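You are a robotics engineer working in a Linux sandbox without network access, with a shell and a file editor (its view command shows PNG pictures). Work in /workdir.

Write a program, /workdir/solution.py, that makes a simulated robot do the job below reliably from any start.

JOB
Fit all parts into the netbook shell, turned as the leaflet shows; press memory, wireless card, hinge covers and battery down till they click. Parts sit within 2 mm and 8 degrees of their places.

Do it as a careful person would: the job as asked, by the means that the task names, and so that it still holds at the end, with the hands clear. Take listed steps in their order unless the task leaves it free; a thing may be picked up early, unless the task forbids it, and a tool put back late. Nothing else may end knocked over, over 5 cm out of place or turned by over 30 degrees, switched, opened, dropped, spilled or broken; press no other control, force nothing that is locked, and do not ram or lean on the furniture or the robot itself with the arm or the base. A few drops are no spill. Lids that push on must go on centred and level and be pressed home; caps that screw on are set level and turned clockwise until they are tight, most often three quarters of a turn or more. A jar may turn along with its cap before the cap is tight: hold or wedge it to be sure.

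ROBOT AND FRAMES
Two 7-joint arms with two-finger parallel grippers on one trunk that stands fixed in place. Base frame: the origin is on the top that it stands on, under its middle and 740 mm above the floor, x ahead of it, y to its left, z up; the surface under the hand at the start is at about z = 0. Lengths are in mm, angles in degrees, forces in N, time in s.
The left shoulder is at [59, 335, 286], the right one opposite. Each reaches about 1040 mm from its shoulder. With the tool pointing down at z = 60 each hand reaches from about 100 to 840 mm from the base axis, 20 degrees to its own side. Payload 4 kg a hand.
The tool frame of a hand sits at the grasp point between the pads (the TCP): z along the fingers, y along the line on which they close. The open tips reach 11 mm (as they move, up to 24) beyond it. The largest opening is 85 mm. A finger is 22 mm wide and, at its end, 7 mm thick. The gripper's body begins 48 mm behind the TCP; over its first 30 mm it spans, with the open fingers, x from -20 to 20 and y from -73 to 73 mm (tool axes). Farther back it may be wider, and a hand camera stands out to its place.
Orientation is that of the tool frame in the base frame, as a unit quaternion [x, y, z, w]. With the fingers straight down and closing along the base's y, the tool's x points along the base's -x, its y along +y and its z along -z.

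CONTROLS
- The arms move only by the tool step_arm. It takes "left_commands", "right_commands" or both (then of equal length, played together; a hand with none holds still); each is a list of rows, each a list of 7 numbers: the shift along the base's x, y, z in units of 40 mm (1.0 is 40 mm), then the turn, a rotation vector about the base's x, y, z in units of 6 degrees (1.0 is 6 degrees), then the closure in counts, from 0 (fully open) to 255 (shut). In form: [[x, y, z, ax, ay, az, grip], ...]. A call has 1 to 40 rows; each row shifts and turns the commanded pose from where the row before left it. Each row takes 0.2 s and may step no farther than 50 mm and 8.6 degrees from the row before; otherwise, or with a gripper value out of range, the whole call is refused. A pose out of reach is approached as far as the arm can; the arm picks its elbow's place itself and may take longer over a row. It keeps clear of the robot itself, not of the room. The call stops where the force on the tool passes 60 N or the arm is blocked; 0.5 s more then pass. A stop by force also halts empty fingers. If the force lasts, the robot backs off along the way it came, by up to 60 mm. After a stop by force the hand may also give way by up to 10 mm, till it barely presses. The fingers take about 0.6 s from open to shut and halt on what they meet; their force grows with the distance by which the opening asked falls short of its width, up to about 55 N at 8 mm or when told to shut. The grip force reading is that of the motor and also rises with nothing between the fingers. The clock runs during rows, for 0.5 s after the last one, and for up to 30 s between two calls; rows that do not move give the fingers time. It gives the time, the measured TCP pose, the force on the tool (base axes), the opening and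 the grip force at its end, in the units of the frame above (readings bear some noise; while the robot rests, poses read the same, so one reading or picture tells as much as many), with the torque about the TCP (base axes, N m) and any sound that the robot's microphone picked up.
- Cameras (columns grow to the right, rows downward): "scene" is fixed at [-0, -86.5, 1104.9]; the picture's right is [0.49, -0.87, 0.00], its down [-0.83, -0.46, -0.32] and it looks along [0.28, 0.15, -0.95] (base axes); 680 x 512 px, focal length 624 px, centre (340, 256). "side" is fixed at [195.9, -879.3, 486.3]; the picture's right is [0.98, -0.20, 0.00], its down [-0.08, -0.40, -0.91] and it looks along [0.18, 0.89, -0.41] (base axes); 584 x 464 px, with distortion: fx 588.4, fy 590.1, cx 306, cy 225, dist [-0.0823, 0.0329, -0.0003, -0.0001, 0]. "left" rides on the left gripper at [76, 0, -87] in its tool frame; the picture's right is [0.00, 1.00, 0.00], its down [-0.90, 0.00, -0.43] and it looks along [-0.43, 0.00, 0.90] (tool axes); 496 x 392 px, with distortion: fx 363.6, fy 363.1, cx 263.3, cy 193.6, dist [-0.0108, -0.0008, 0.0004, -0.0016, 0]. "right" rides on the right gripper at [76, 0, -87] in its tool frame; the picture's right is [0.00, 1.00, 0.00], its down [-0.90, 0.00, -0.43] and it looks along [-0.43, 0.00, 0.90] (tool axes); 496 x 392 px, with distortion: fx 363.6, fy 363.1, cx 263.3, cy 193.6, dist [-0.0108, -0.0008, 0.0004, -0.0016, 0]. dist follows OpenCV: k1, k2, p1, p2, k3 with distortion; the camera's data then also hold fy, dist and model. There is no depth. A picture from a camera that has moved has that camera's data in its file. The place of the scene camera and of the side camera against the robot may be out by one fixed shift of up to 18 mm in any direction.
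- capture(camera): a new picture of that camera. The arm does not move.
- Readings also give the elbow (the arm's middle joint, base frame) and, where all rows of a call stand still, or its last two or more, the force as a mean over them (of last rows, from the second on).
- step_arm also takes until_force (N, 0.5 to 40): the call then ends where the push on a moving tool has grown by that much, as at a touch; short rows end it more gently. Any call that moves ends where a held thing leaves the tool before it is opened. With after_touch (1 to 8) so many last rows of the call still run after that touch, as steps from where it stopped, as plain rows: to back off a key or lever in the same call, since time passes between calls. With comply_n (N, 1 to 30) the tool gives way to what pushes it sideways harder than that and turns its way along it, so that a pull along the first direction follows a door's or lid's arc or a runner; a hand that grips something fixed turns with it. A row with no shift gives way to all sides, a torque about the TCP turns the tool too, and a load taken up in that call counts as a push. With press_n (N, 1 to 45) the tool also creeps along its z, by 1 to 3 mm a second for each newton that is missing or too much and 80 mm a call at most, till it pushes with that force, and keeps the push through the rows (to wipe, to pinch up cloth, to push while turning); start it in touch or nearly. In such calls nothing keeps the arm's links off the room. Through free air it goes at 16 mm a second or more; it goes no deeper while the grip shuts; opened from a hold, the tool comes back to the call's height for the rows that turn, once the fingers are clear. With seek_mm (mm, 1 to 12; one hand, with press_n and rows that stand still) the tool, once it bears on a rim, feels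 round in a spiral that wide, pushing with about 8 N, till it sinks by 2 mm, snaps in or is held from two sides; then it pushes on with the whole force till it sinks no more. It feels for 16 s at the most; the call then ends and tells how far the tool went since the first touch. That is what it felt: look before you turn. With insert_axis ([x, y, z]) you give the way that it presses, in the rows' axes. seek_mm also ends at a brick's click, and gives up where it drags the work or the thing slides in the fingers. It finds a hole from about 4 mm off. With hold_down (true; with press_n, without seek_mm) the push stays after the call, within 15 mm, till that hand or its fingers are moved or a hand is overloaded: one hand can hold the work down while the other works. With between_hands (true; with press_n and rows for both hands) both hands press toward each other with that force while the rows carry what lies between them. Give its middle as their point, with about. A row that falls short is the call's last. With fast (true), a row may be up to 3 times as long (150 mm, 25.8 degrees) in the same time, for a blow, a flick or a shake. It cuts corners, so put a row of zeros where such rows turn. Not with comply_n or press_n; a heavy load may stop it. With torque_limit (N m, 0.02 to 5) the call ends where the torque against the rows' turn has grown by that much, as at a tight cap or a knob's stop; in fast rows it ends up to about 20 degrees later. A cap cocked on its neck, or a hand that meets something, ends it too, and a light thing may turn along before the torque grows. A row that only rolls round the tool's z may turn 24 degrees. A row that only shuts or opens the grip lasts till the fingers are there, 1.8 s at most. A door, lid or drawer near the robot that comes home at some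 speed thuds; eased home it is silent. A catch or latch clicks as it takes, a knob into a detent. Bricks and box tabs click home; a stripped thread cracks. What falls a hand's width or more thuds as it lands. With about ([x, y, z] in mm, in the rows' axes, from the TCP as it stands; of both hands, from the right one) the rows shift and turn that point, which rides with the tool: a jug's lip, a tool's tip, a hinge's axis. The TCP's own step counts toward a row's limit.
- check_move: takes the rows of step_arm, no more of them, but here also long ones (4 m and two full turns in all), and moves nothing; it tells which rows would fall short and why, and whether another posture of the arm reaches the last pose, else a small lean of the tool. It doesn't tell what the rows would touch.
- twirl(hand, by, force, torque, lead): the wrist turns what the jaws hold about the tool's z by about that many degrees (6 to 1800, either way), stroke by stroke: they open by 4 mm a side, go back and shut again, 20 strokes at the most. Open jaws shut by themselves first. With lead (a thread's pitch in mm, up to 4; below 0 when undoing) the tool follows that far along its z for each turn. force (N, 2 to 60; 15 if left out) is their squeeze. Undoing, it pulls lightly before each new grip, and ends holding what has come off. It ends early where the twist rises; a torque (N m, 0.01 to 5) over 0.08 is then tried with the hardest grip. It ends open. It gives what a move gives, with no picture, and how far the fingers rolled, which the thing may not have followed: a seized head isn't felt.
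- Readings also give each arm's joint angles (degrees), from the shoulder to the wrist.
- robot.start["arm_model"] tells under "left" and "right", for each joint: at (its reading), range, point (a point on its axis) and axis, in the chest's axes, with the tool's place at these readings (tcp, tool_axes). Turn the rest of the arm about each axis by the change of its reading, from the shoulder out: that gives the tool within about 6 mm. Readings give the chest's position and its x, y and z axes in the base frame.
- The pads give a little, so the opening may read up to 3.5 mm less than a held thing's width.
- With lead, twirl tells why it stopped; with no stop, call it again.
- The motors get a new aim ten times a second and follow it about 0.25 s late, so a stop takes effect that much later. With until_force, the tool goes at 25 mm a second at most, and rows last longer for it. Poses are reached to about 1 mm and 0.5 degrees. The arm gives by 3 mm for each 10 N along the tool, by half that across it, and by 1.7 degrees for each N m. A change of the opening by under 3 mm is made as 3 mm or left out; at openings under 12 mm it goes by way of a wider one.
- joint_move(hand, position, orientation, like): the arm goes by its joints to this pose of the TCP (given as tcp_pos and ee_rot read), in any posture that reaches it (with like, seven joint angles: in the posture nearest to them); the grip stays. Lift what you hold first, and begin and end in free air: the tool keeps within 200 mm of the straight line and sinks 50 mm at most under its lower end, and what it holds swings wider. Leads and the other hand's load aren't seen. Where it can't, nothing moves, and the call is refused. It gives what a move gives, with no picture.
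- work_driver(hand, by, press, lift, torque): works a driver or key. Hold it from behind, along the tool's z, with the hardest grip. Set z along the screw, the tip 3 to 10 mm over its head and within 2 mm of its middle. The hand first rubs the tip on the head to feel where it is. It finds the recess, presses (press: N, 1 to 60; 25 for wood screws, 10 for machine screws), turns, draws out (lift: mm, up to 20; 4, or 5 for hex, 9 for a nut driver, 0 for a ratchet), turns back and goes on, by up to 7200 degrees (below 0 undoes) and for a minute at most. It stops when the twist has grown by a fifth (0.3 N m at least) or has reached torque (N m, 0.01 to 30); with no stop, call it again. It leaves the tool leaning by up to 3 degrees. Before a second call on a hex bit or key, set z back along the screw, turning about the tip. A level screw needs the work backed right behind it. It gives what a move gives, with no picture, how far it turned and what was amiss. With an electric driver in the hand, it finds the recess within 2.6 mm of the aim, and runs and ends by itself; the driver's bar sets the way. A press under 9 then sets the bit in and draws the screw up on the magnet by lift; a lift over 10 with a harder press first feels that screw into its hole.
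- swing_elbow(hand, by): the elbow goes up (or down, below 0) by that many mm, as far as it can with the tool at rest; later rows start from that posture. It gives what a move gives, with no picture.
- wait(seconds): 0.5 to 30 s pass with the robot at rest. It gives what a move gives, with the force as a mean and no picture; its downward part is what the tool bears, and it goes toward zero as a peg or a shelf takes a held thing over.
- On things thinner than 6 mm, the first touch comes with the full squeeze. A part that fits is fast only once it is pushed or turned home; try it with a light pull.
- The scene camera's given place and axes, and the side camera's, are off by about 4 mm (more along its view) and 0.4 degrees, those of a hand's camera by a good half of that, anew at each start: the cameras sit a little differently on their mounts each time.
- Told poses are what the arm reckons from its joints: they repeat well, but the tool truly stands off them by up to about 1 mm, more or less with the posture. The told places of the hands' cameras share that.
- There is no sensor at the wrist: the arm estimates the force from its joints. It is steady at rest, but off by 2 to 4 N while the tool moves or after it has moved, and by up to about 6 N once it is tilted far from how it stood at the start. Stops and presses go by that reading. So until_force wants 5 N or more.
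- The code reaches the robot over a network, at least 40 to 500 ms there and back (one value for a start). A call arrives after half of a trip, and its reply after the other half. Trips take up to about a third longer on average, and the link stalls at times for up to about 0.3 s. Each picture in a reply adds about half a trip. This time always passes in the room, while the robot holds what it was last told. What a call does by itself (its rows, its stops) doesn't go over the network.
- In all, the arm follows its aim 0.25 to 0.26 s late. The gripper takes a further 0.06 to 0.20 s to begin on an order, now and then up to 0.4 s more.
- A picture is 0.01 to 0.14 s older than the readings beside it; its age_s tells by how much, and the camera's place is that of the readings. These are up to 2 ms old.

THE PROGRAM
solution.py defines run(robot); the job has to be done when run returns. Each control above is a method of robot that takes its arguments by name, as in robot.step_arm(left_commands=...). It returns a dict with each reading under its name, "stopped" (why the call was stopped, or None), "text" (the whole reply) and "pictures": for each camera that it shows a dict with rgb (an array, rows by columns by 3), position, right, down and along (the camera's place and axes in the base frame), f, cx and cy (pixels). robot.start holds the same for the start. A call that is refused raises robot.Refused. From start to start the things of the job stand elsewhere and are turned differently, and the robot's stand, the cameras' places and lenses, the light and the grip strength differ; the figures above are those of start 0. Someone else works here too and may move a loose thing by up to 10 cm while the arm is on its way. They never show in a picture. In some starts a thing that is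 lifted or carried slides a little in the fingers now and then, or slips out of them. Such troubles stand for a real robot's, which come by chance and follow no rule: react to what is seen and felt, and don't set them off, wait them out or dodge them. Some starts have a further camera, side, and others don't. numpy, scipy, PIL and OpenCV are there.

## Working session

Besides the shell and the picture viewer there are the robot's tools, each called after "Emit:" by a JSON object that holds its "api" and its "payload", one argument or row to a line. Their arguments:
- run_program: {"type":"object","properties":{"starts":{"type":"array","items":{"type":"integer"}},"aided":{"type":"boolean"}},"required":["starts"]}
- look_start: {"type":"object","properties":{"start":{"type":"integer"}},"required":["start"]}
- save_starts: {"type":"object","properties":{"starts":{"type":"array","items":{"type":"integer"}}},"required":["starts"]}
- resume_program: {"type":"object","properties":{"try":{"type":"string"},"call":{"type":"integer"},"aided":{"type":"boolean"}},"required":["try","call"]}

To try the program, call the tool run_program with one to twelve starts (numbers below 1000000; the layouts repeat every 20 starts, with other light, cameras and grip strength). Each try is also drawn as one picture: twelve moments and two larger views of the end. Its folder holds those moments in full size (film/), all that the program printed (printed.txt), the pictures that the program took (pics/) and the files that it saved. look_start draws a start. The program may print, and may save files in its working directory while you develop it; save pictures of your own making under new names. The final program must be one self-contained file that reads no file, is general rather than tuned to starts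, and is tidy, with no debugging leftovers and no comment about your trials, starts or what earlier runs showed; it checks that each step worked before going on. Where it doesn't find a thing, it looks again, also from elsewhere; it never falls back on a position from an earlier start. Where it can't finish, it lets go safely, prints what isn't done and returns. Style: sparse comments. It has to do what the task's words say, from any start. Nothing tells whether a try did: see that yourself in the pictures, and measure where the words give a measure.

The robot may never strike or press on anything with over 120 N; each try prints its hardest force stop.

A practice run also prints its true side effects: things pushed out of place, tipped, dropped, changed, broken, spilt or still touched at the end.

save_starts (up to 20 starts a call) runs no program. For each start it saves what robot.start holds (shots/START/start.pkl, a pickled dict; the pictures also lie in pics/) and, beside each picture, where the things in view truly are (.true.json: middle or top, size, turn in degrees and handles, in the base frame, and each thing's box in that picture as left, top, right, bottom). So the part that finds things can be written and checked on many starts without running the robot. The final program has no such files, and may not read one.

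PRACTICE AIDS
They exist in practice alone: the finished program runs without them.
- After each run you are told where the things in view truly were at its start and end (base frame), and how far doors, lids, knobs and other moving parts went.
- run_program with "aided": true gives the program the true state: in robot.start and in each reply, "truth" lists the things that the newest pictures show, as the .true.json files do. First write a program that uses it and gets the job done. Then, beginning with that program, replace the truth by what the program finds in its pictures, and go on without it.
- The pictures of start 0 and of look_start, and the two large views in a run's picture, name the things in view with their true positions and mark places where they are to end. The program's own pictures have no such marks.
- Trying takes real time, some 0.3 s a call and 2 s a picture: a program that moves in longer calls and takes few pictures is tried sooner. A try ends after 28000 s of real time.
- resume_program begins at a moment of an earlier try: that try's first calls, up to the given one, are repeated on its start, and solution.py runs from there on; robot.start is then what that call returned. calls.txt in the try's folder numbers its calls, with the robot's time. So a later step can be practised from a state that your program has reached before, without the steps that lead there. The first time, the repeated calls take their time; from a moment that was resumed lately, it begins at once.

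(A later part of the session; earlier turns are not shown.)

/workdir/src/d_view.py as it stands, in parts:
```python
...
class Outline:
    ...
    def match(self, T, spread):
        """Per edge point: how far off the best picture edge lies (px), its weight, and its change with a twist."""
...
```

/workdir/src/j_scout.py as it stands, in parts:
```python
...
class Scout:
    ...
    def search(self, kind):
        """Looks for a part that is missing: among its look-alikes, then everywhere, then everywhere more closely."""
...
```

```bash
cd /workdir && cat src/g_arm.py
```

```text
# ---------------------------------------------------------------- the arms

CRUISE = 44.0
CAMERA_STAND = np.array([[0.28 * (105 - z), 0, z, 25] for z in range(105, 800, 40)] + [[0, 0, z, 110] for z in (800, 950)])
STAND_POSTS = [((0, 0), 48, 125), ((-60, 0), 60, 400)] + [((x, y), 16, 110) for x in (45, 62) for y in (-13, 13)]
HAND_BALLS = np.array([[0, 0, -40, 75], [66, 0, -110, 60], [0, 0, -150, 55], [0, 0, -205, 55], [0, 0, -260, 55]])
SHARES = np.linspace(0, 1, 9)[1:, None]
Posture = collections.namedtuple('Posture', 'span bearing aside bend winding elbow wrist')


class Slipped(Exception):
    """The held thing has left the fingers."""


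def tool_turn(yaw, pitch=0.0):
    """Fingers down, turned by yaw; pitch leans the tool so that its camera looks more nearly straight down."""
    return rz(yaw) @ turn([0, pitch, 0]) @ DOWN


def yaw_and_lean(T):
    R = T[:3, :3] @ DOWN
    yaw = yaw_of(R)
    return yaw, turn_of(R @ rz(-yaw))


def lean_of(T):
    return 180 - tilt_of(T)


def backed(T, distance):
    return shifted(T, -distance * T[:3, 2])


def link_balls(shoulder, elbow, wrist):
    """Balls, as rows of middle and radius, that fill the upper arm and the forearm."""
    return np.c_[np.vstack([shoulder + SHARES * (elbow - shoulder), elbow + SHARES * (wrist - elbow)]), np.full(16, 52)]


def gap_between(a, b):
    return (np.linalg.norm(a[:, None, :3] - b[:, :3], axis=2) - a[:, 3:] - b[:, 3]).min()


class Chain:
    """An arm's joints. The robot follows a pose with the least motion of them, and so does this model."""

    def __init__(self, start, side):
        model = start['arm_model'][side]
        chest = frame(np.array(start['chest axes']).T, start['chest position'])
        self.points, self.axes = apply(chest, model['point']), unit(model['axis']) @ chest[:3, :3].T
        self.tool = chest @ frame(Rotation.from_matrix(np.array(model['tool_axes']).T).as_matrix(), model['tcp'])
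        self.zero, self.limits = np.array(model['at'], float), np.array(model['range'], float)
        self.limits += [[5, -5], [3, -3], [5, -5], [8, -1], [35, -35], [0, -2], [4, -4]]
        self.limits[5, 0] = 10

    def place(self, joints):
        """A point on each joint's axis, that axis, and the tool's pose."""
        R, p, points, axes = np.eye(3), np.zeros(3), [], []
        for point, axis, angle in zip(self.points, self.axes, joints - self.zero):
            points.append(R @ point + p)
            axes.append(R @ axis)
            R = R @ turn(angle * axis)
            p = points[-1] - R @ point
        return np.array(points), np.array(axes), frame(R, p) @ self.tool

    def follow(self, joints, T):
        for _ in range(2):
            points, axes, tool = self.place(joints)
            J = np.vstack([np.cross(axes, tool[:3, 3] - points).T / 300, axes.T])
            error = np.r_[(T - tool)[:3, 3] / 300, cv2.Rodrigues(T[:3, :3] @ tool[:3, :3].T)[0].ravel()]
            joints = joints + np.degrees(J.T @ np.linalg.solve(J @ J.T + 1e-4 * np.eye(6), error))
        return joints

    def balls(self, joints):
        points, _, tool = self.place(joints)
        return np.vstack([link_balls(*points[1::2]), np.c_[apply(tool, HAND_BALLS[:, :3]), HAND_BALLS[:, 3]]])

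    def margins(self, joints, others):
        """What is left to each joint's ends, to the camera stand and to the other arm's balls."""
        balls = self.balls(joints)
        return np.r_[joints - self.limits[:, 0], self.limits[:, 1] - joints,
                     gap_between(balls, CAMERA_STAND) / 3, (gap_between(balls, others) - 25) / 3]


class Arm:
    """Moves one arm. goal is the commanded pose, pose the measured one."""

    def __init__(self, robot, side):
        self.robot, self.side = robot, side
        self.chain = Chain(robot.start, side)
        self.shoulder, elbow, wrist = self.chain.points[1::2]
        self.upper, self.fore = norm(elbow - self.shoulder), norm(wrist - elbow)
        self.wrist = norm(self.chain.tool[:3, 3] - wrist)
        self.outward = 1 if side == 'left' else -1
        self.other = None
        self.mount, self.gain = MOUNT, 1.0
        self.counts = 0
        self.offset = np.zeros(3)
        self.heard = ''
        self.read(robot.start)
        self.goal = self.pose

    def read(self, reply):
        R = Rotation.from_quat(reply[self.side + '_ee_rot']).as_matrix()
        self.pose = frame(R, reply[self.side + '_tcp_pos'] + self.offset)
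        self.force = np.array(reply[self.side + '_force'], float)
        self.width = float(reply[self.side + '_grip_width'])
        self.joints = np.array(reply[self.side + '_joint angles'], float)
        self.elbow = np.array(reply[self.side + '_elbow'], float)
        self.heard += reply.get('text', '')

    def posture(self, T):
        """With the elbow up: the span from shoulder to wrist, its bearing, the last three joints' angles, and the elbow."""
        v = T[:3, 3] - self.wrist * T[:3, 2] - self.shoulder
        span, bearing = norm(v), math.atan2(v[1], v[0])
        d = min(max(span, 150.0), self.upper + self.fore - 1)
        slope = math.asin(v[2] / span) - math.acos((self.fore ** 2 + d ** 2 - self.upper ** 2) / (2 * self.fore * d))
        cb, sb, cs, ss = math.cos(bearing), math.sin(bearing), math.cos(slope), math.sin(slope)
        forearm = np.array([[-ss * cb, -ss * sb, cs], [sb, -cb, 0], [cs * cb, cs * sb, ss]])
        M = forearm @ T[:3, :3]
        aside = math.degrees(math.atan2(-M[1, 2], -M[0, 2]))
        return Posture(span, math.degrees(bearing), aside, tilt_of(M), wrap(aside - yaw_of(M)),
                       self.shoulder + v - self.fore * forearm[2], self.shoulder + v)

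    def strain(self, T):
        """0 for a comfortable pose, infinite for one out of reach."""
        p = self.posture(T)
        if not (252 < p.span < self.upper + self.fore - 12 and 15 < p.bend < 112 and abs(p.aside) < 115
                and abs(p.winding) < 163 and abs(p.bearing) < 140
                and gap_between(link_balls(self.shoulder, p.elbow, p.wrist), CAMERA_STAND) > 10):
            return math.inf
        return (max(0, p.span - 640) + max(0, 330 - p.span) + max(0, abs(p.winding) - 115) + 3 * max(0, 28 - p.bend)
                + max(0, abs(p.aside) - 70)) / 30

    def path(self, A, B, winding, step):
        """Poses from A to B, swinging round the shoulder and turning the way that the last joint allows."""
        (yaw_a, lean_a), (yaw_b, lean_b) = yaw_and_lean(A), yaw_and_lean(B)
        first, last = self.posture(A), self.posture(B)
        begin, end = winding + wrap(first.winding - winding), last.winding
        if abs(wrap(yaw_b - yaw_a)) < 15 and abs(wrap(end - begin)) < 25:
            end = begin + wrap(end - begin)
        change = (end - last.aside + last.bearing) - (begin - first.aside + first.bearing)
        change += wrap(yaw_b - yaw_a - change)
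        a, b = A[:3, 3], B[:3, 3]
        za, zb = (complex(*(p - self.shoulder)[:2]) for p in (a, b))
        sweep = np.angle(zb) - np.angle(za)
        swing = math.degrees(sweep) if abs(sweep) >= 0.3 else 0.0
        lean_b = rz(-swing) @ lean_b
        length = norm([sweep * max(abs(za), abs(zb)), abs(zb) - abs(za), (b - a)[2]]) if swing else norm(b - a)
        angle = abs(change) + norm(lean_b - lean_a) + abs(sweep) * max(norm(lean_a), norm(lean_b))
        n = max(1, math.ceil(length / step), math.ceil(angle / 8))
        poses = []
        for s in np.arange(1, n + 1) / n:
            p = a + s * (b - a)
            if swing:
                z = (abs(za) + s * (abs(zb) - abs(za))) * np.exp(1j * (np.angle(za) + s * sweep))
                p[:2] = self.shoulder[:2] + [z.real, z.imag]
            poses.append(frame(turn(rz(s * swing) @ (lean_a + s * (lean_b - lean_a))) @ tool_turn(yaw_a + s * change), p))
        return poses, end

    def legs(self, stops, step=45.0):
        legs, last, winding = [], self.goal, -self.joints[6] * self.outward
        for stop in stops:
            leg, winding = self.path(last, stop, winding, step)
            legs.append(leg)
            last = stop
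        return legs

    def rows(self, poses):
        return [[float(x) for x in np.r_[(B[:3, 3] - A[:3, 3]) / 40, turn_of(B[:3, :3] @ A[:3, :3].T) / 6]] + [self.counts]
                for A, B in zip([self.goal] + poses, poses)]

    def foresees(self, stops):
        """Whether the way through these poses leaves every margin, or makes none worse that is used up already."""
        joints, others = self.joints, self.other.chain.balls(self.other.joints)[4:]
        least = np.minimum(0, self.chain.margins(joints, others) - 2)
        for T in sum(self.legs(stops), []):
            joints = self.chain.follow(joints, T)
            if (self.chain.margins(joints, others) < least).any():
                return False
        return True

    def can(self, stops):
        """Asks the robot whether it could go through these poses."""
        legs = self.legs(stops)
        for stride in (1, 2, 3, 5, 8):
            poses = [T for leg in legs for T in leg[::-stride][::-1]]
            if len(poses) <= 40:
                break
        try:
            reply = self.robot.check_move(**{self.side + '_commands': self.rows(poses)})
        except self.robot.Refused:
            return False
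        return 'fall short' not in reply['text']

    def send(self, rows, **options):
        reply = self.robot.step_arm(**{self.side + '_commands': rows}, **options)
        self.read(reply)
        return reply['stopped']

    def still(self, n):
        return [[0.0] * 6 + [self.counts]] * n

    def move(self, *stops, rest=1, step=45.0, **options):
        """Goes through these poses, halting briefly at each; tells whether nothing stopped it."""
        poses = [T for leg in self.legs(stops, step) for T in leg + leg[-1:] * (len(leg) > 1)]
        rows = self.rows(poses) + self.still(rest)
        for k in range(0, len(rows), 40):
            if self.send(rows[k:k + 40], **options):
                self.goal = self.pose
                return False
        self.goal = stops[-1]
        return True

    def command_for(self, T):
        """The command that brings the tool to T, if it stands off its command as it does now."""
        return frame(T[:3, :3] @ self.pose[:3, :3].T @ self.goal[:3, :3], T[:3, 3] + self.goal[:3, 3] - self.pose[:3, 3])

    def home_in(self, T, share=1.0):
        """Comes to T always from the same side, so that the joints' friction leaves the same error each time."""
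        T = self.command_for(nudged(self.pose, share * twist_between(self.pose, T)))
        above = backed(T, 5)
        return self.move(nudged(above, [1.2, 1.2, 0, 0, 0, 0.8]), above, backed(T, 2), T)

    def feel(self, T, way, force):
        """Goes this way until it is level with T or a touch has halted it twice in one place; returns what is left to go."""
        left = (T - self.pose)[:3, 3] @ way
        for _ in range(4):
            arrived = self.move(shifted(self.goal, left * way), step=2.5, until_force=force)
            before, left = left, (T - self.pose)[:3, 3] @ way
            if abs(left) < 0.35 or before - left < 0.6 or (arrived and left > 1):
                break
        return left

    def seek(self, force):
        """Feels round for the way down, bearing lightly on the rim."""
        self.send(self.still(3), press_n=force, seek_mm=2.5, insert_axis=[0, 0, -1])
        self.goal = self.pose

    def open_to(self, width):
        self.counts = int(np.clip(round((85.2 - width) * 3), 0, 255))

    def jaws(self, width):
        self.open_to(width)
        self.send(self.still(1))
        self.send(self.still(1))

    def raise_elbow(self):
        way = unit(self.pose[:3, 3] - self.wrist * self.pose[:3, 2] - self.shoulder)
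        out = self.elbow - self.shoulder
        out -= (out @ way) * way
        top = unit(UP - way[2] * way)
        if unit(out) @ top < 0.94 and norm(out) * top[2] - out[2] > 8:
            try:
                self.read(self.robot.swing_elbow(hand=self.side, by=float(norm(out) * top[2] - out[2])))
            except self.robot.Refused:
                pass

    def unwind(self):
        """Takes the usual posture, if the shoulder or the wrist is turned the other way round."""
        p = self.posture(self.pose)
        if max(abs(self.joints[2]), abs(self.joints[4]), abs(self.joints[0] + p.bearing * self.outward)) > 95:
            like = [-p.bearing * self.outward, 20, 0, 90, 0, p.bend, self.joints[6]]
            R = rz(-self.joints[6] * self.outward - p.winding) @ self.pose[:3, :3]
            try:
                self.read(self.robot.joint_move(hand=self.side, position=(self.pose[:3, 3] - self.offset).tolist(), like=like,
                                                orientation=Rotation.from_matrix(R).as_quat().tolist()))
                self.goal = self.pose
            except self.robot.Refused:
                pass

    def look(self):
        trunks = [[*arm.shoulder[:2], z, 48] for arm in (self, self.other) for z in range(30, 300, 30)]
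        balls = np.vstack([trunks, self.chain.balls(self.joints)[:16], self.other.chain.balls(self.other.joints)])
        picture = self.robot.capture(camera=self.side)['pictures'][self.side]
        view = View(picture, self.side, self.mount, self.width, self.gain, balls)
        self.offset = self.offset + view.tool[:3, 3] - self.pose[:3, 3]
        self.pose = view.tool
        return view


class Hand(Arm):
    """An arm that knows the bench and what it holds. hold is the held thing's pose in the tool's frame as last seen,
    grasped that pose as it should be, and clearest the best score with which it was seen."""

    def __init__(self, robot, side):
        super().__init__(robot, side)
        self.bench = None
        self.held, self.hold, self.grasped = None, None, None
        self.part_width, self.grip_width, self.clearest = 0.0, 0.0, 0.0
        self.parked = False
        self.parking = list(itertools.product((70, 90, 50, 30, 10, -10, -25), (420, 350, 300)))

    def send(self, rows, **options):
        stopped = super().send(rows, **options)
        if self.held and (self.width < self.grip_width - 3.5 or 'left the tool' in (stopped or '')):
            self.goal = self.pose
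            raise Slipped
        return stopped

    def low_points(self):
        points = [fingers(round(w)).cloud for w in {self.width, max(0.0, 85.2 - self.counts / 3)}]
        if self.held:
            points.append(apply(self.hold, self.held.kind.model.edge_points[::3]))
        return np.vstack(points)

    def lifted(self, T, height=CRUISE):
        return raised(T, max(0.0, self.bench.table + height - apply(T, self.low_points())[:, 2].min()))

    def routes(self, B):
        """Ways to B as lists of stops, each with the legs on which the fingers have to be clear of everything."""
        A = self.goal
        yield [B], [0]
        first, last = self.posture(A), self.posture(B)
        bearings = (first.bearing + last.bearing) / 2, first.bearing, last.bearing, -30 * self.outward
        for height in (CRUISE, 110, 200, 330):
            a, b = self.lifted(A, height), self.lifted(B, height)
            yield [a, b, B], [1]
            for radius, bearing in itertools.product((430, 520, 360, 300), bearings):
                spot = self.shoulder * [1, 1, 0] + rz(bearing) @ [radius, 0, max(a[2, 3], b[2, 3])]
                c, d = (self.lifted(frame(tool_turn(bearing + p.winding + 180), spot), height) for p in (first, last))
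                yield [a, c, d, b, B], [1, 2, 3]

    def clears(self, heights, poses, points, may_escape=False):
        """Whether these points stay clear of the room; where they aren't at first, they may only get clearer."""
        room = self.bench.headroom(heights, poses, points)
        if may_escape or apply(poses[0], points)[:, 2].min() > UNSEEN:
            return (room >= np.minimum(2, np.maximum.accumulate(room) - 12)).all() and room[-1] > 0
        return room.min() > 4

    def travel(self, B):
        """Goes to B by a way that is clear of the room and in the arm's reach; tells whether it got there."""
        heights, low = self.bench.heights(self.held), self.low_points()
        refusals = 0
        for stops, open_legs in self.routes(B):
            legs = self.legs(stops, 20.0)
            if not (self.clears(heights, sum((legs[k] for k in open_legs), []), low)
                    and self.clears(heights, [self.goal] + sum(legs, []), WRIST.cloud, True)):
                continue
            stops = [T for T, last in zip(stops, [self.goal] + stops) if np.abs(T - last).max() > 1e-3] or [B]
            if not self.foresees(stops):
                continue
            if self.can(stops):
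                self.parked = False
                if not self.move(*stops):
                    self.move(raised(self.goal, 30))
                    return False
                self.raise_elbow()
                if norm(self.pose[:3, 3] - B[:3, 3]) > 2.5:
                    self.goal = self.pose
                return norm(self.pose[:3, 3] - B[:3, 3]) < 8
            refusals += 1
            if refusals == 12:
                break
        return False

    def viewpoints(self, point, distance, seen, side):
        """Poses that show point, best first: easy to reach, unlike the views seen, and from this side if one is given."""
        options, now = [], self.posture(self.goal).winding
        for yaw, pitch, far in itertools.product(range(0, 360, 20), (-14, 0, 20, 38), (1.0, 1.35, 1.9)):
            R = tool_turn(yaw, pitch)
            way = R @ self.mount[:3, 2]
            T = frame(R, point - far * distance * way - R @ self.mount[:3, 3])
            cost = self.strain(T) + 6 * (far - 1) + abs(pitch) / 60 + abs(self.posture(T).winding - now) / 120
            for view in seen:
                cost += 5 * max(0.0, 1 - norm(way - unit(point - view.camera[:3, 3])) / 0.62)
            if side is not None:
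                cost += 10 * (1 + way @ side)
            if cost < math.inf:
                options.append((cost, T, far * distance))
        heights, low = self.bench.heights(), self.low_points()
        for cost, T, far in sorted(options, key=lambda option: option[0]):
            sight = apply(self.mount, np.outer(np.arange(20, 30 if side is UP else far - 50, 8), UP))
            if self.bench.headroom(heights, [T], np.vstack([WRIST.cloud, low, sight]))[0] > 8:
                yield cost, T

    def glance(self, point, distance, seen=(), side=None):
        """A picture of point, or None if this hand can't get one."""
        if not self.held:
            self.open_to(85)
        for _, T in itertools.islice(self.viewpoints(point, distance, seen, side), 0, 12, 2):
            if self.travel(T):
                return self.look()
        return None

    def peek(self, inward):
        """A picture from on high that is taken without reaching out any further, for a room that isn't known yet."""
        self.open_to(85)
        self.unwind()
        out = (self.pose[:3, 3] - self.wrist * self.pose[:3, 2] - self.shoulder) * [1, 1, 0]
        wrist = self.shoulder * [1, 1, 0] + unit(out) * min(380.0, norm(out)) + UP * (390 + self.wrist)
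        yaw = math.degrees(math.atan2(out[1], out[0])) - inward * self.outward
        T = backed(frame(tool_turn(yaw, 12), wrist), -self.wrist)
        return self.look() if self.foresees([T]) and self.can([T]) and self.move(T) else None

    def park(self):
        """Out of the other arm's way: to the side if there is room, else drawn in."""
        self.open_to(85)
        for place in list(self.parking):
            if not self.parked:
                bearing, radius = place[0] * self.outward, place[1]
                T = frame(tool_turn(bearing + 180), self.shoulder * [1, 1, 0] + rz(bearing) @ [radius, 0, 345])
                self.parked = self.bench.headroom(self.bench.heights(), [T], WRIST.cloud)[0] > 10 and self.travel(T)
                if self.parked:
                    self.parking.sort(key=lambda other: other[0] != place[0])
                    self.unwind()
```

```bash
cd /workdir && cat src/h_plan.py
```

```text
# ---------------------------------------------------------------- choosing a grasp and a place to set down

RELEASE = 1.7
LEAST_DEPTH = 4.7


class Grasp:
    """The tool turned by R on a grip, and shifted across it by offset; tips is where they first reach the faces."""

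    def __init__(self, kind, grip, R, face, offset):
        self.R, self.width = R, grip.size[1]
        self.x, z = (face @ R[:, ::2] - [offset, 0]).T
        self.x, z = self.x[np.abs(self.x) <= 11], z[np.abs(self.x) <= 11]
        self.usable = len(z) > 0 and abs(self.x.mean()) < 6.5
        if self.usable:
            self.z = z - z.min() + 0.25
            self.tips = frame(R, grip.middle + R @ [offset, 0, z.min() - 0.25])
            self.deepest = min(10.0, self.z.max() + 0.25)
            self.balance = apply(inv(self.tips), kind.model.middle)[0]
            self.base = grip.cost

    def cost(self, depth):
        held = self.z <= depth
        bite = 2 * (depth - self.z[held].mean()) if held.any() else 0.0
        if bite < 0.9:
            return math.inf
        x = self.x[held]
        return (self.base + 7 / bite + 0.06 * abs(x.mean() - self.balance) + 0.08 * abs(x.mean())
                + 0.04 * max(0.0, 14 - np.ptp(x)))

    def tool(self, depth):
        return backed(self.tips, tip_reach(self.width) - depth)


@functools.lru_cache(maxsize=None)
def grasps_of(kind):
    """Lists of grasps, one list for each way of turning the tool."""
    families = []
    for grip in kind.grips:
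        up = UP if abs(grip.axis[2]) < 0.5 else np.array([0.0, 1.0, 0.0])
        u, v = (np.linspace(0.25 - s / 2, s / 2 - 0.25, max(2, round(s / step))) for s, step in zip(grip.size[::2], (1, 0.5)))
        face = (u[:, None, None] * np.cross(grip.axis, up) + v[:, None] * up).reshape(-1, 3)
        for y, pitch in itertools.product((grip.axis, -grip.axis), np.arange(32) * 11.25):
            z = turn(pitch * y) @ -up
            families.append((np.c_[np.cross(y, z), y, z], grip, face))
    return families


def room(cloud, tips, width, spare, margin, inner):
    """How much further the fingers, opened by spare a side, could go in before they met the cloud."""
    q = (cloud - tips[:3, 3]) @ tips[:3, :3]
    x, y = np.abs(q[:, 0]), np.abs(q[:, 1]) - width / 2
    beyond = y - spare - 7 - margin
    lift = np.where((beyond > 0) | (x > 11 + margin), 13 + np.maximum(beyond, 0) / 0.64, 0)
    return (q[:, 2] + lift)[(y > inner) & (beyond < 23) & (x < 13 + margin)].min(initial=99.0)


class Plan:
    """Take the thing with hand, the tool at grasp in its frame, and bring it to target; seat is None on a detour.
    The fingers stand off by spare before they shut, and touch down with the thing still drop above its target."""

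    def __init__(self, cost, hand, family, grasp, width, spare, drop, target, seat):
        self.cost, self.hand, self.family, self.grasp = cost, hand, family, grasp
        self.width, self.spare, self.drop, self.target, self.seat = width, spare, drop, target, seat


class Planner:
    OFFSETS = (0, 2, -2, 4, -4, 6, -6, 9, -9, 12, -12, 14.5, -14.5)

    def __init__(self, bench, hands, thing, penalties):
        self.bench, self.hands, self.thing, self.penalties = bench, hands, thing, penalties
        self.kind = thing.kind
        self.heights = bench.heights(thing)
        self.around = bench.cloud(thing.middle, self.kind.model.radius + 42, thing)
        self.own = thing.cloud()
        self.families = grasps_of(self.kind)
        self.picks = functools.lru_cache(maxsize=None)(self.picks)
        self.strains = {}

    def rough_tool(self, family, pose):
        R, grip, _ = self.families[family]
        return pose @ backed(frame(R, grip.middle), tip_reach(grip.size[1]))

    def strain(self, hand, T):
        key = hand.side, (T.round(2) + 0.0).tobytes()
        if key not in self.strains:
            self.strains[key] = max(hand.strain(T), hand.strain(backed(T, 30))) + hand.parked + self.penalties[hand]
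        return self.strains[key]

    def clear(self, T):
        return self.bench.headroom(self.heights, [T, backed(T, 30), raised(T, 30)], WRIST.cloud).min() > 4

    def picks(self, family):
        """For one way of turning the tool: each grasp with the depth that the fingers reach, their spare and its cost."""
        R, grip, face = self.families[family]
        found = []
        for offset in self.OFFSETS:
            grasp = Grasp(self.kind, grip, R, face, offset)
            if not grasp.usable:
                continue
            tips = self.thing.pose @ grasp.tips
            for spare, margin, cost in ((4.0, 1.5, 0.0), (2.5, 1.0, 0.7), (1.7, 0.5, 1.6)):
                depth = min(grasp.deepest, room(self.around, tips, grasp.width, spare, margin, -margin) - 0.4,
                            room(self.own, tips, grasp.width, spare, margin, 0.5) - 0.4)
                if grasp.cost(depth) < math.inf:
                    found.append((grasp, depth, spare, cost))
                if depth == grasp.deepest:
                    break
        return found

    def best_grasp(self, family, target, cloud, drop):
        """The cheapest grasp of a family that has room both where the thing lies and at target."""
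        best, there = None, {}
        for grasp, depth, spare, cost in self.picks(family):
            if grasp not in there:
                there[grasp] = room(cloud, target @ grasp.tips, grasp.width, RELEASE, 0.6, -0.6) - 0.5
            depth = min(depth, max(there[grasp], min(LEAST_DEPTH, there[grasp] + drop)))
            cost += grasp.cost(depth) + 0.5 * max(0.0, depth - there[grasp])
            if cost < (best[0] if best else math.inf):
                best = cost, grasp.tool(depth), grasp.width, spare, max(0.0, depth - there[grasp] - 0.5)
        if best and self.clear(self.thing.pose @ best[1]) and self.clear(target @ best[1]):
            return best
        return None

    def choose(self, options, cloud_at, seat):
        best = None
        for cost, hand, family, target in sorted(options, key=lambda option: option[0])[:400]:
            if best and cost + 0.7 >= best.cost:
                break
            found = self.best_grasp(family, target, cloud_at(target), 2.8 if seat else 0.0)
            if found and (not best or cost + found[0] < best.cost):
                best = Plan(cost + found[0], hand, family, *found[1:], target, seat)
        return best

    def takes(self, most_lean):
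        """Each hand and family with which the thing is in reach where it lies, and the cost of that."""
        for family in range(len(self.families)):
            T = self.rough_tool(family, self.thing.pose)
            if lean_of(T) < most_lean and abs(T[2, 1]) < 0.62:
                for hand in self.hands:
                    cost = self.strain(hand, T) + lean_of(T) / 15 + self.families[family][1].cost + self.penalties[hand, family]
                    if cost < math.inf:
                        yield hand, family, cost

    def straight(self, seat):
        """The best plan that takes the thing right to its seat, or None."""
        options, targets = [], seat.poses()
        for hand, family, cost in self.takes(42):
            winding = hand.posture(self.rough_tool(family, self.thing.pose)).winding
            for target in targets:
                if (target[2, :3] @ self.families[family][0][:, 2]) < -0.92:
                    T = self.rough_tool(family, target)
                    more = self.strain(hand, T) + lean_of(T) / 7
                    if more < math.inf:
                        options.append((cost + more + abs(hand.posture(T).winding - winding) / 200, hand, family, target))
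        cloud = self.bench.cloud(apply(targets[0], self.kind.model.middle), self.kind.model.radius + 42, self.thing)
        return self.choose(options, lambda target: cloud, seat)

    def outcome(self, family):
        """The cost and the tool's pitch with which the thing is best set down in this grasp, upright if it can be."""
        options = [(math.inf, 0.0)]
        for pitch in np.arange(-3, 5) * 11.25:
            rest, fall = self.kind.resting(self.families[family][0] @ tool_turn(0, pitch)[2])
            if fall < (24 if rest[2] > 0.9 else 13):
                options.append((25 * (1 - rest[2]) + abs(pitch) / 15 + fall / 5, pitch))
        return min(options)

    def detour(self, seat):
        """The best plan that sets the thing down in a free spot, from where it is easier to fit; or None."""
        goal = seat.poses()[0][:3, 3]
        spots = {hand: free_spots(self.bench, self.heights, self.hands, hand, self.thing, goal) for hand in self.hands}
        takes = []
        for hand, family, cost in self.takes(52):
            more, pitch = self.outcome(family)
            if more < math.inf and spots[hand]:
                takes.append((cost + more + spots[hand][0][0], hand, family, pitch, cost + more))
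        options = []
        takes = (take for take in sorted(takes, key=lambda take: take[0])
                 if any(self.clear(self.thing.pose @ pick[0].tool(pick[1])) for pick in self.picks(take[2])[:2]))
        for _, hand, family, pitch, cost in itertools.islice(takes, 12):
            for (more, spot), yaw in itertools.product(spots[hand], range(0, 360, 30)):
                target = lying(self.kind, tool_turn(yaw, pitch) @ self.families[family][0].T, spot)
                more += self.strain(hand, self.rough_tool(family, target)) + 2 * norm(turn_of(
                    seat.nearest(target)[:3, :3] @ target[:3, :3].T)) / 180
                if more < math.inf:
                    options.append((cost + more, hand, family, target))
        cloud = functools.lru_cache(maxsize=None)(
            lambda x, y: self.bench.cloud(np.array([x, y, 0]), self.kind.model.radius + 42, self.thing))
        return self.choose(options, lambda target: cloud(*apply(target, self.kind.model.middle)[:2].round()), None)


def lying(kind, R, spot):
    """The pose turned by R in which the middle is over spot and the lowest corner level with it."""
    p = spot - R @ kind.model.middle
    p[2] = spot[2] - (kind.model.corners @ R[2]).min()
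    return frame(R, p)


def free_spots(bench, heights, hands, hand, thing, goal):
    """A few flat, free spots that hand reaches, each with a cost that is low where the way on to goal is easy."""
    def strain(arm, p):
        span = np.linalg.norm(p + UP * (arm.wrist + 25) - arm.shoulder, axis=-1)
        return (np.maximum(0, span - 560) + np.maximum(0, 380 - span)) / 50 + np.where((span > 700) | (span < 270), 50, 0)

    levels = bench.table + np.array([MAT_THICKNESS, 0.0])
    free = bench.CELL * np.array([ndimage.distance_transform_edt((np.abs(heights - level) < 1) & ~bench.uneven)
                                  for level in levels])
    p = np.dstack([bench.grid, levels[free.argmax(0)]])
    need = thing.kind.model.radius + 12
    cost = (strain(hand, p) + np.min([strain(arm, p) + strain(arm, goal) for arm in hands], 0) + free.argmax(0)
            + np.maximum(0, need + 70 - free.max(0)) / 30 + np.linalg.norm(p - goal, axis=-1) / 300)
    outlying = (free.argmax(0) == 1) & (np.linalg.norm(p - bench.things[0].middle, axis=-1) > 300)
    cost[outlying | (free.max(0) < need) | (np.linalg.norm(p - thing.middle, axis=-1) < 30)] = math.inf
    spots = []
    while len(spots) < 4 and cost.min() < 50:
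        ij = np.unravel_index(cost.argmin(), cost.shape)
        spots.append((cost[ij], p[ij]))
        cost[np.linalg.norm(p - p[ij], axis=-1) < 70] = math.inf
    return spots
```

```bash
cd /workdir && cat > fin.py <<'EOF'
import sys,glob,cv2,numpy as np,re
run=sys.argv[1];ims=[]
for s in sys.argv[2:]:
    d=f'runs/{run}_start{s}'
    P=sorted((f for f in glob.glob(d+'/pics/*.png') if not f.split('/')[-1].startswith('000')),key=lambda f:int(f.split('/')[-1].split('_')[0]))
    ks=[int(m.group(1)) for m in (re.search(r'pic (\d+) \w+ review',l) for l in open(d+'/log.txt')) if m][-4:]
    ims.append(np.hstack([cv2.imread(P[k]) for k in ks[:3]]))
cv2.imwrite('v/fin.png',np.vstack(ims))
EOF
python fin.py 014 0 2 4; cat lg.py; grep -n "====" runs/014_start4/log.txt | head -40
```

```text
import sys,re,glob
run,s,a,b=map(int,sys.argv[1:5]);w=int(sys.argv[5]) if len(sys.argv)>5 else 200
n=0
for l in open(glob.glob(f'/workdir/runs/{run:03d}_start{s}')[0]+'/log.txt'):
    m=re.match(r'  #(\d+) ',l)
    if m: n=int(m.group(1))
    if a<=n<=b and 'every row is in reach' not in l:
        l=re.sub(r"the force on the tool changed by as much as was asked[^\"\]]*","TOUCH",l.strip());l=re.sub(r' \((left|right) hand\)','',l).replace(', ',',')
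        print(l[:w])
117:==== FILL speaker
188:==== FILL speaker
255:==== FILL card reader
356:==== FILL flash drive
421:==== FILL port board
486:==== FILL charging inlet
566:==== FILL drive buffer
618:==== FILL drive buffer
693:==== FILL main board
752:==== FILL coin cell
901:==== FILL wireless card
958:==== FILL memory module
1021:==== FILL fan
1080:==== FILL heat sink
1154:==== FILL hinge
1231:==== FILL hinge
1295:==== FILL hinge cover
1394:==== FILL hinge cover
1470:==== FILL battery
1605:==== PRESS memory module
1634:==== PRESS wireless card
1655:==== PRESS hinge cover
1680:==== PRESS hinge cover
1699:==== PRESS battery
```

View /workdir/v/fin.png

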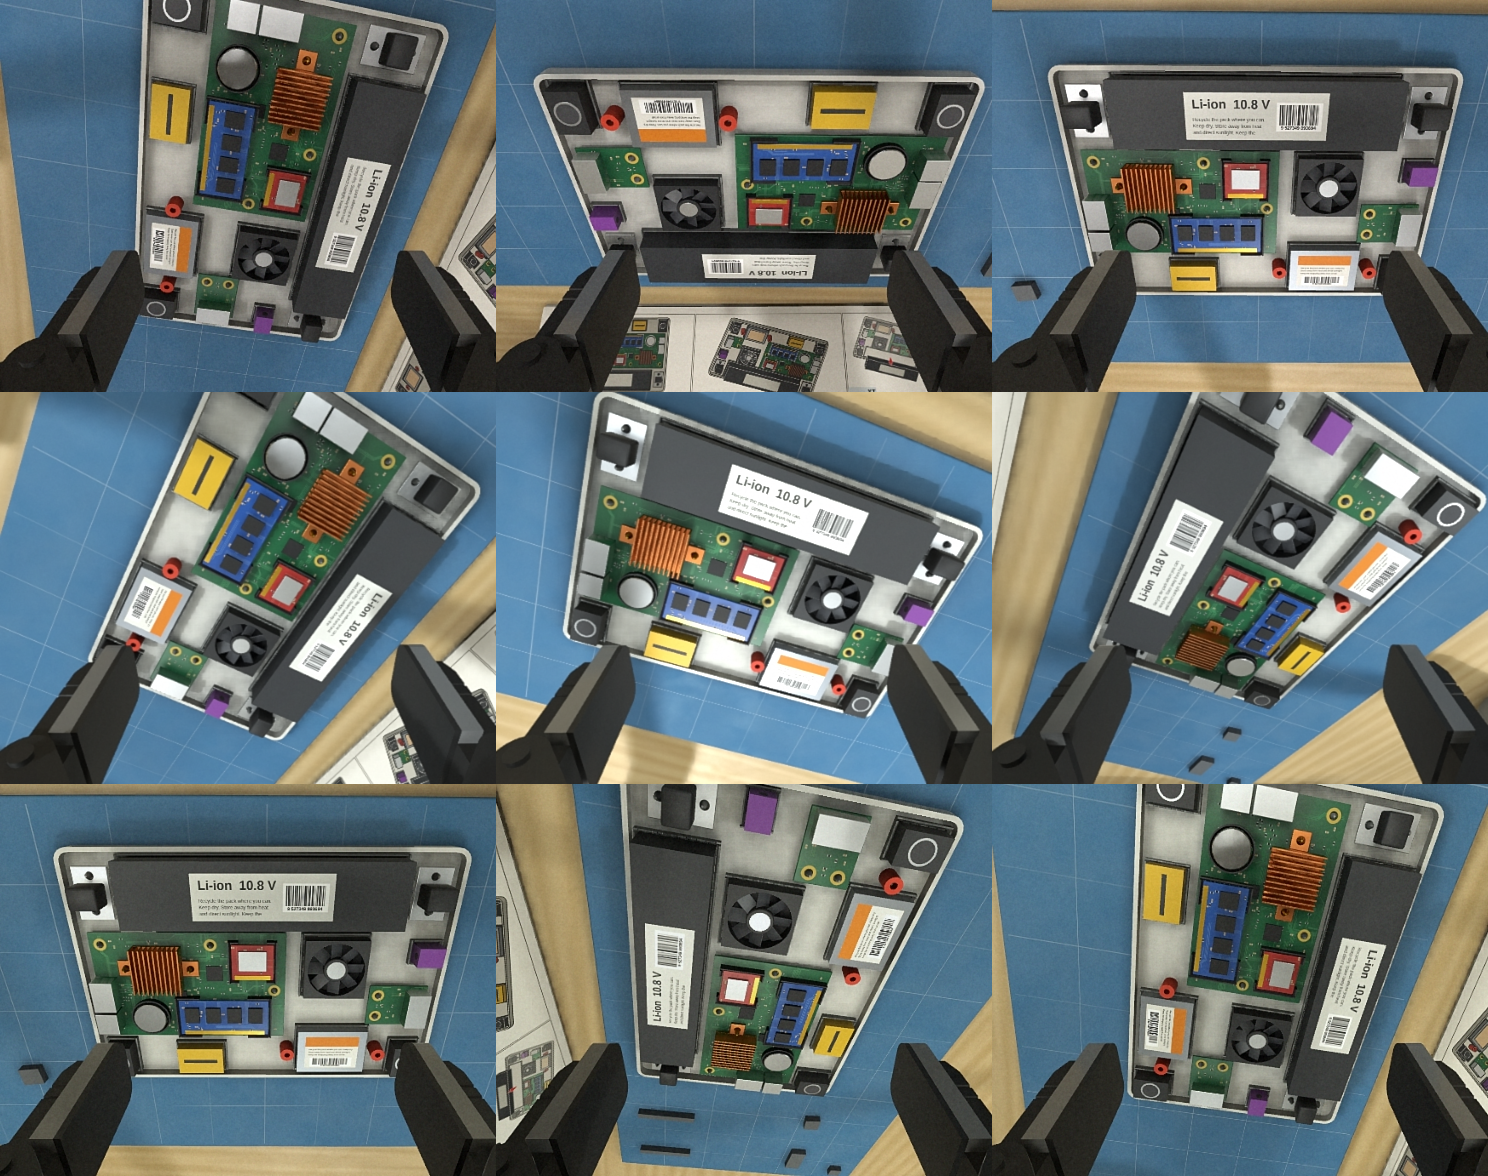

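```bash
cd /workdir && cat > st.py <<'EOF'
import sys,re,glob,collections,numpy as np
np.set_printoptions(precision=2,suppress=True,linewidth=200)
run=sys.argv[1];what=sys.argv[2]
D=collections.defaultdict(list)
for f in sorted(glob.glob(f'runs/{run}_start*/log.txt')):
    kind='';tagp=''
    for l in open(f):
        m=re.match(r'==== (FILL|PRESS) (.*)',l)
        if m: kind=m.group(2)
        m=re.match(r'PLAN (.*?) (\(|None)',l)
        if m: kind=m.group(1)
        m=re.search(r'pic \d+ \w+ (\w+)',l)
        if m: tagp=m.group(1)
        m=re.match(r' *(sits |SITS NOT |touch up |in hand|free|shell|base)(.*?) ?s([\d.]+) n(\d+) \[(.*)\]',l)
        if m:
            w=m.group(1).strip().lower().split()[0]
            if w==what: D[(m.group(2) or kind, tagp if what in('sits',) else '')].append([float(m.group(3)),float(m.group(4))]+[float(x) for x in m.group(5).split()])
        m=re.match(r'down (\S+) \[(.*?)\] \[(.*?)\]',l)
        if m and what=='down': D[kind,''].append([float(m.group(1))]+[float(x) for x in (m.group(2)+' '+m.group(3)).split()])
        m=re.match(r'at grasp \[(.*?)\]',l)
        if m and what=='grasp': D[kind,''].append([float(x) for x in m.group(1).split()])
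for k,v in sorted(D.items()):
    v=np.array(v);print('%-16s %-7s %3d'%(*k,len(v)),'min%5.2f'%v[:,0].min(),'med',np.median(v,0),'sd',v.std(0)[2:] if what not in('down','grasp') else v.std(0))
EOF
python st.py 014 sits; echo; python st.py 014 in; echo; python st.py 014 down; echo; python st.py 014 shell
```

```text
battery          check    10 min 0.69 med [  0.73 640.    -0.21   0.14   1.39  -0.03   0.06   0.03] sd [0.22 0.2  0.18 0.2  0.11 0.05]
battery          review    4 min 0.70 med [   0.71 1278.      0.01   -0.03    1.21   -0.01   -0.     -0.02] sd [0.03 0.05 0.05 0.03 0.04 0.03]
card reader      check     4 min 0.74 med [  0.88 249.    -0.32   0.07   0.45   0.15   0.37   0.06] sd [0.14 0.32 0.38 0.79 1.17 0.38]
card reader      review    5 min 0.81 med [  0.82 497.     0.24   0.29   0.35   0.04  -0.07   0.03] sd [0.2  0.18 0.17 0.58 0.1  0.07]
charging inlet   check     4 min 0.59 med [  0.66 161.    -0.17  -0.01   0.01   0.01  -0.12   0.03] sd [0.18 0.22 0.03 0.47 0.23 0.3 ]
charging inlet   review    5 min 0.56 med [  0.6  343.     0.08  -0.26   0.09  -0.14   0.4   -0.02] sd [0.3  0.17 0.07 0.73 0.42 0.17]
coin cell        check     9 min 0.24 med [  0.34 141.     1.4   -0.36   2.11   0.51   1.35   0.07] sd [0.83 1.2  1.21 1.06 1.24 0.45]
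coin cell        review    5 min 0.85 med [  0.86 201.    -0.03  -0.4   -0.06  -0.05   0.04  -0.06] sd [0.29 0.12 0.11 1.08 0.84 0.08]
drive buffer     check    24 min 0.18 med [  0.23 110.     0.    -0.03   0.01  -0.07   0.13  -0.01] sd [0.49 0.55 0.65 0.85 0.86 0.25]
drive buffer     review    9 min 0.75 med [  0.8  180.     0.34   0.05   0.04  -0.34  -0.3    0.44] sd [0.32 0.3  0.07 0.41 0.42 0.8 ]
fan              check     4 min 0.58 med [  0.62 432.     0.01  -0.27   0.41   0.15  -0.24  -0.13] sd [0.28 0.39 0.15 0.2  0.25 0.14]
fan              review    5 min 0.58 med [  0.65 864.     0.05  -0.14   0.4   -0.02   0.07  -0.06] sd [0.22 0.35 0.03 0.41 0.15 0.13]
flash drive      check     4 min 0.73 med [  0.83 446.    -0.31   0.18   0.41   0.24   0.01   0.02] sd [0.09 0.15 0.16 0.39 0.12 0.09]
flash drive      review    5 min 0.74 med [  0.76 900.    -0.19   0.09   0.34   0.11  -0.05   0.02] sd [0.14 0.16 0.13 0.17 0.11 0.08]
heat sink        check     4 min 0.52 med [  0.57 327.     0.15  -0.04   0.27   0.14  -0.18   0.05] sd [0.42 0.13 0.44 0.38 0.16 0.44]
heat sink        review    5 min 0.59 med [  0.62 655.     0.    -0.09   0.68   0.    -0.12  -0.25] sd [0.36 0.26 0.15 0.26 0.29 0.45]
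hinge            check     7 min 0.45 med [  0.55 379.    -0.04   0.11   0.54  -0.13  -0.25   0.07] sd [0.18 0.4  0.26 0.27 0.93 0.27]
hinge            review   10 min 0.49 med [  0.58 240.5    0.24   0.35   0.55   0.39  -0.05  -0.08] sd [0.51 0.37 0.32 0.83 1.21 0.37]
hinge cover      check    11 min 0.56 med [  0.64 248.     0.16   0.14   1.08   0.46  -0.13   0.1 ] sd [0.22 0.29 0.25 1.07 0.64 0.54]
hinge cover      review    9 min 0.60 med [  0.66 359.     0.29   0.25   1.13  -0.06   0.49   0.04] sd [0.37 0.51 0.16 0.64 0.49 0.59]
main board       check     4 min 0.54 med [   0.56 1000.      0.11   -0.08    0.24    0.15   -0.07   -0.07] sd [0.22 0.3  0.09 0.13 0.08 0.16]
main board       review    5 min 0.52 med [   0.58 2000.     -0.3     0.1     0.28    0.07   -0.03   -0.12] sd [0.28 0.13 0.08 0.12 0.04 0.1 ]
memory module    check     4 min 0.77 med [  0.79 792.    -0.29  -0.01   0.69  -0.39   0.12   0.1 ] sd [0.07 0.06 0.12 0.15 0.08 0.2 ]
memory module    review    5 min 0.75 med [   0.77 1533.     -0.33    0.      0.69   -0.2    -0.01   -0.1 ] sd [0.29 0.17 0.1  0.25 0.04 0.2 ]
port board       check     4 min 0.69 med [  0.7  462.5   -0.06   0.39   0.33   0.67  -0.27   0.1 ] sd [0.29 0.24 0.11 0.31 0.08 0.07]
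port board       review    5 min 0.64 med [  0.68 895.    -0.13   0.3    0.36   0.41   0.    -0.06] sd [0.36 0.32 0.12 0.3  0.25 0.25]
speaker          check     8 min 0.70 med [  0.75 276.5    0.25  -0.05   0.08   0.04  -0.05  -0.12] sd [0.2  0.23 0.07 0.21 0.32 0.22]
speaker          review   10 min 0.68 med [  0.72 385.     0.18  -0.29   0.13  -0.15  -0.23  -0.1 ] sd [0.34 0.36 0.26 0.44 0.63 0.23]
wireless card    check     4 min 0.77 med [  0.8  348.    -0.07   0.28   0.58   0.28  -0.34   0.12] sd [0.13 0.16 0.14 0.07 0.14 0.16]
wireless card    review    5 min 0.75 med [  0.76 667.    -0.23  -0.03   0.66   0.24   0.36  -0.13] sd [0.26 0.24 0.07 0.34 0.21 0.09]

battery                   30 min 0.60 med [  0.72 219.     0.03   0.02   0.14   0.    -0.04  -0.07] sd [0.21 0.16 0.16 0.03 0.24 0.12]
card reader               16 min 0.70 med [  0.79 118.     0.    -0.03  -0.12   0.02  -0.02   0.02] sd [0.1  0.13 0.16 0.4  0.05 0.08]
charging inlet            22 min 0.34 med [ 0.55 50.    0.   -0.01  0.02  0.01  0.01 -0.05] sd [0.06 0.11 0.08 0.08 0.05 0.06]
coin cell                 23 min 0.32 med [ 0.61 57.    0.02 -0.02  0.05  0.01  0.03  0.  ] sd [0.22 0.17 0.05 0.07 0.03 0.02]
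drive buffer              91 min 0.14 med [ 0.4  24.   -0.02  0.04  0.    0.    0.    0.  ] sd [0.2  0.2  0.19 0.01 0.01 0.03]
fan                       15 min 0.56 med [  0.64 215.     0.18   0.1    0.11   0.11  -0.11   0.07] sd [0.12 0.16 0.09 0.1  0.08 0.08]
flash drive               13 min 0.71 med [  0.74 221.     0.19  -0.03   0.12   0.03  -0.07   0.08] sd [0.15 0.19 0.09 0.11 0.15 0.14]
heat sink                 14 min 0.52 med [  0.59 130.    -0.14   0.    -0.11  -0.01   0.34   0.06] sd [0.39 0.12 0.08 0.04 0.52 0.16]
hinge                     24 min 0.45 med [  0.63 119.     0.03  -0.04  -0.15   0.03  -0.05   0.06] sd [0.15 0.16 0.06 0.11 0.16 0.09]
hinge cover               37 min 0.51 med [ 0.73 52.   -0.03  0.    0.02 -0.01  0.01  0.  ] sd [0.14 0.14 0.13 0.02 0.05 0.05]
main board                17 min 0.43 med [  0.5  500.     0.07  -0.2    0.12  -0.07  -0.11  -0.2 ] sd [0.15 0.16 0.1  0.21 0.04 0.24]
memory module             13 min 0.65 med [  0.72 336.     0.19  -0.01   0.18  -0.02  -0.11   0.06] sd [0.16 0.11 0.06 0.03 0.12 0.07]
port board                15 min 0.65 med [  0.69 159.     0.02  -0.26   0.06   0.04  -0.04  -0.16] sd [0.1  0.21 0.19 0.11 0.11 0.09]
speaker                   30 min 0.67 med [  0.72 120.    -0.08  -0.02  -0.14   0.     0.05  -0.04] sd [0.17 0.24 0.13 0.11 0.14 0.06]
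wireless card             12 min 0.65 med [  0.68 153.     0.01  -0.02   0.03  -0.39  -0.05  -0.2 ] sd [0.07 0.25 0.1  0.32 0.04 0.11]

battery                    6 min 0.97 med [ 1.12  0.39 -0.01  1.11 -0.95  0.6   4.  ] sd [0.17 0.18 0.24 0.17 1.42 1.21 1.13]
card reader                4 min 0.31 med [ 0.39  0.05  0.37  0.4   0.05 -0.65  6.  ] sd [0.1  0.16 0.34 0.1  0.72 0.52 0.54]
charging inlet             4 min-0.70 med [-0.41  0.34 -0.15 -0.41 -0.05  0.1   1.6 ] sd [0.44 0.37 0.43 0.44 1.3  0.8  0.9 ]
coin cell                  5 min-0.00 med [ 0.7   0.08  0.04  0.7  -0.2  -0.6   1.5 ] sd [1.06 0.3  0.42 1.06 1.65 1.62 2.78]
drive buffer              28 min-0.54 med [ 5.04  0.08  0.12  5.04  0.5  -0.5   0.4 ] sd [4.46 0.93 1.02 4.46 0.91 0.8  1.33]
fan                        4 min 0.26 med [ 0.44  0.4  -0.36  0.44 -1.    0.6   4.75] sd [0.09 0.22 0.39 0.09 0.62 0.83 1.74]
flash drive                4 min-0.33 med [0.44 0.26 0.47 0.44 0.   0.1  2.7 ] sd [0.53 0.21 0.28 0.53 1.53 0.58 1.91]
heat sink                  4 min-0.40 med [-0.06  0.18  0.02 -0.07 -0.35 -1.15  4.1 ] sd [0.17 0.15 0.12 0.17 0.51 1.24 0.86]
hinge                      7 min-0.53 med [ 0.59  0.13 -0.16  0.59 -1.2   0.9   4.4 ] sd [0.57 0.3  0.32 0.57 0.94 1.05 1.37]
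hinge cover                8 min 1.34 med [ 2.13  0.27  0.33  2.13 -0.55 -0.2   7.2 ] sd [0.4  0.28 0.59 0.39 1.81 0.76 1.15]
main board                 4 min 0.09 med [ 0.21  0.42 -0.18  0.21 -0.55  1.05  2.95] sd [0.09 0.34 0.1  0.09 0.89 0.41 2.03]
memory module              4 min-0.45 med [ 0.53  0.34  0.13  0.53 -0.15 -0.55  3.7 ] sd [0.46 0.19 0.21 0.46 0.89 1.04 1.15]
port board                 4 min-0.40 med [-0.19  0.16  0.43 -0.2   0.    0.05  4.15] sd [0.14 0.2  0.15 0.14 0.77 0.96 1.91]
speaker                    8 min-0.64 med [ 0.09  0.35  0.08  0.09 -0.4  -0.3   4.05] sd [0.35 0.38 0.3  0.35 1.6  1.2  1.9 ]
wireless card              4 min 1.87 med [ 2.3   0.12  0.17  2.3  -0.6   0.35  2.7 ] sd [0.37 0.39 0.21 0.37 1.4  1.1  0.7 ]

battery                   50 min 0.58 med [  0.75 210.5    0.03   0.02   0.02   0.     0.     0.01] sd [0.4  0.29 0.21 0.04 0.03 0.08]
card reader               19 min 0.66 med [  0.71 500.    -0.04  -0.01  -0.05   0.01  -0.01  -0.01] sd [0.22 0.23 0.18 0.03 0.03 0.03]
charging inlet            26 min 0.67 med [  0.72 500.     0.03  -0.04   0.01   0.     0.     0.01] sd [0.32 0.28 0.15 0.02 0.03 0.06]
coin cell                 41 min 0.57 med [  0.73 500.    -0.02  -0.02  -0.05   0.     0.     0.  ] sd [0.36 0.33 0.24 0.04 0.03 0.09]
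drive buffer             120 min 0.27 med [  0.67 500.     0.02   0.     0.     0.     0.     0.  ] sd [0.47 0.47 0.19 0.03 0.04 0.07]
fan                       19 min 0.60 med [  0.65 500.     0.02   0.     0.     0.     0.     0.  ] sd [0.33 0.3  0.19 0.03 0.04 0.04]
flash drive               17 min 0.58 med [  0.7  500.    -0.03  -0.03  -0.01  -0.01   0.     0.  ] sd [0.17 0.28 0.14 0.04 0.02 0.03]
heat sink                 18 min 0.61 med [  0.7  500.     0.06   0.03   0.02   0.     0.01   0.  ] sd [0.17 0.19 0.11 0.04 0.05 0.03]
hinge                     32 min 0.52 med [  0.65 500.     0.03   0.05   0.     0.01   0.    -0.01] sd [0.45 0.28 0.26 0.04 0.03 0.07]
hinge cover               51 min 0.54 med [  0.68 489.    -0.02  -0.03  -0.04   0.     0.    -0.01] sd [0.41 0.4  0.29 0.02 0.03 0.07]
main board                21 min 0.57 med [  0.64 387.    -0.02  -0.04  -0.03   0.     0.     0.  ] sd [0.54 0.31 0.17 0.03 0.02 0.08]
memory module             21 min 0.59 med [  0.72 500.     0.02   0.06   0.06   0.     0.     0.01] sd [0.33 0.18 0.22 0.04 0.05 0.05]
port board                19 min 0.65 med [  0.69 500.    -0.04   0.05  -0.03   0.     0.     0.  ] sd [0.16 0.18 0.16 0.03 0.03 0.04]
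speaker                   37 min 0.59 med [  0.67 500.     0.     0.     0.02   0.     0.     0.  ] sd [0.22 0.25 0.17 0.02 0.03 0.06]
wireless card             20 min 0.61 med [  0.64 500.    -0.07   0.02  -0.06   0.02   0.01  -0.01] sd [0.21 0.25 0.24 0.04 0.04 0.05]
```

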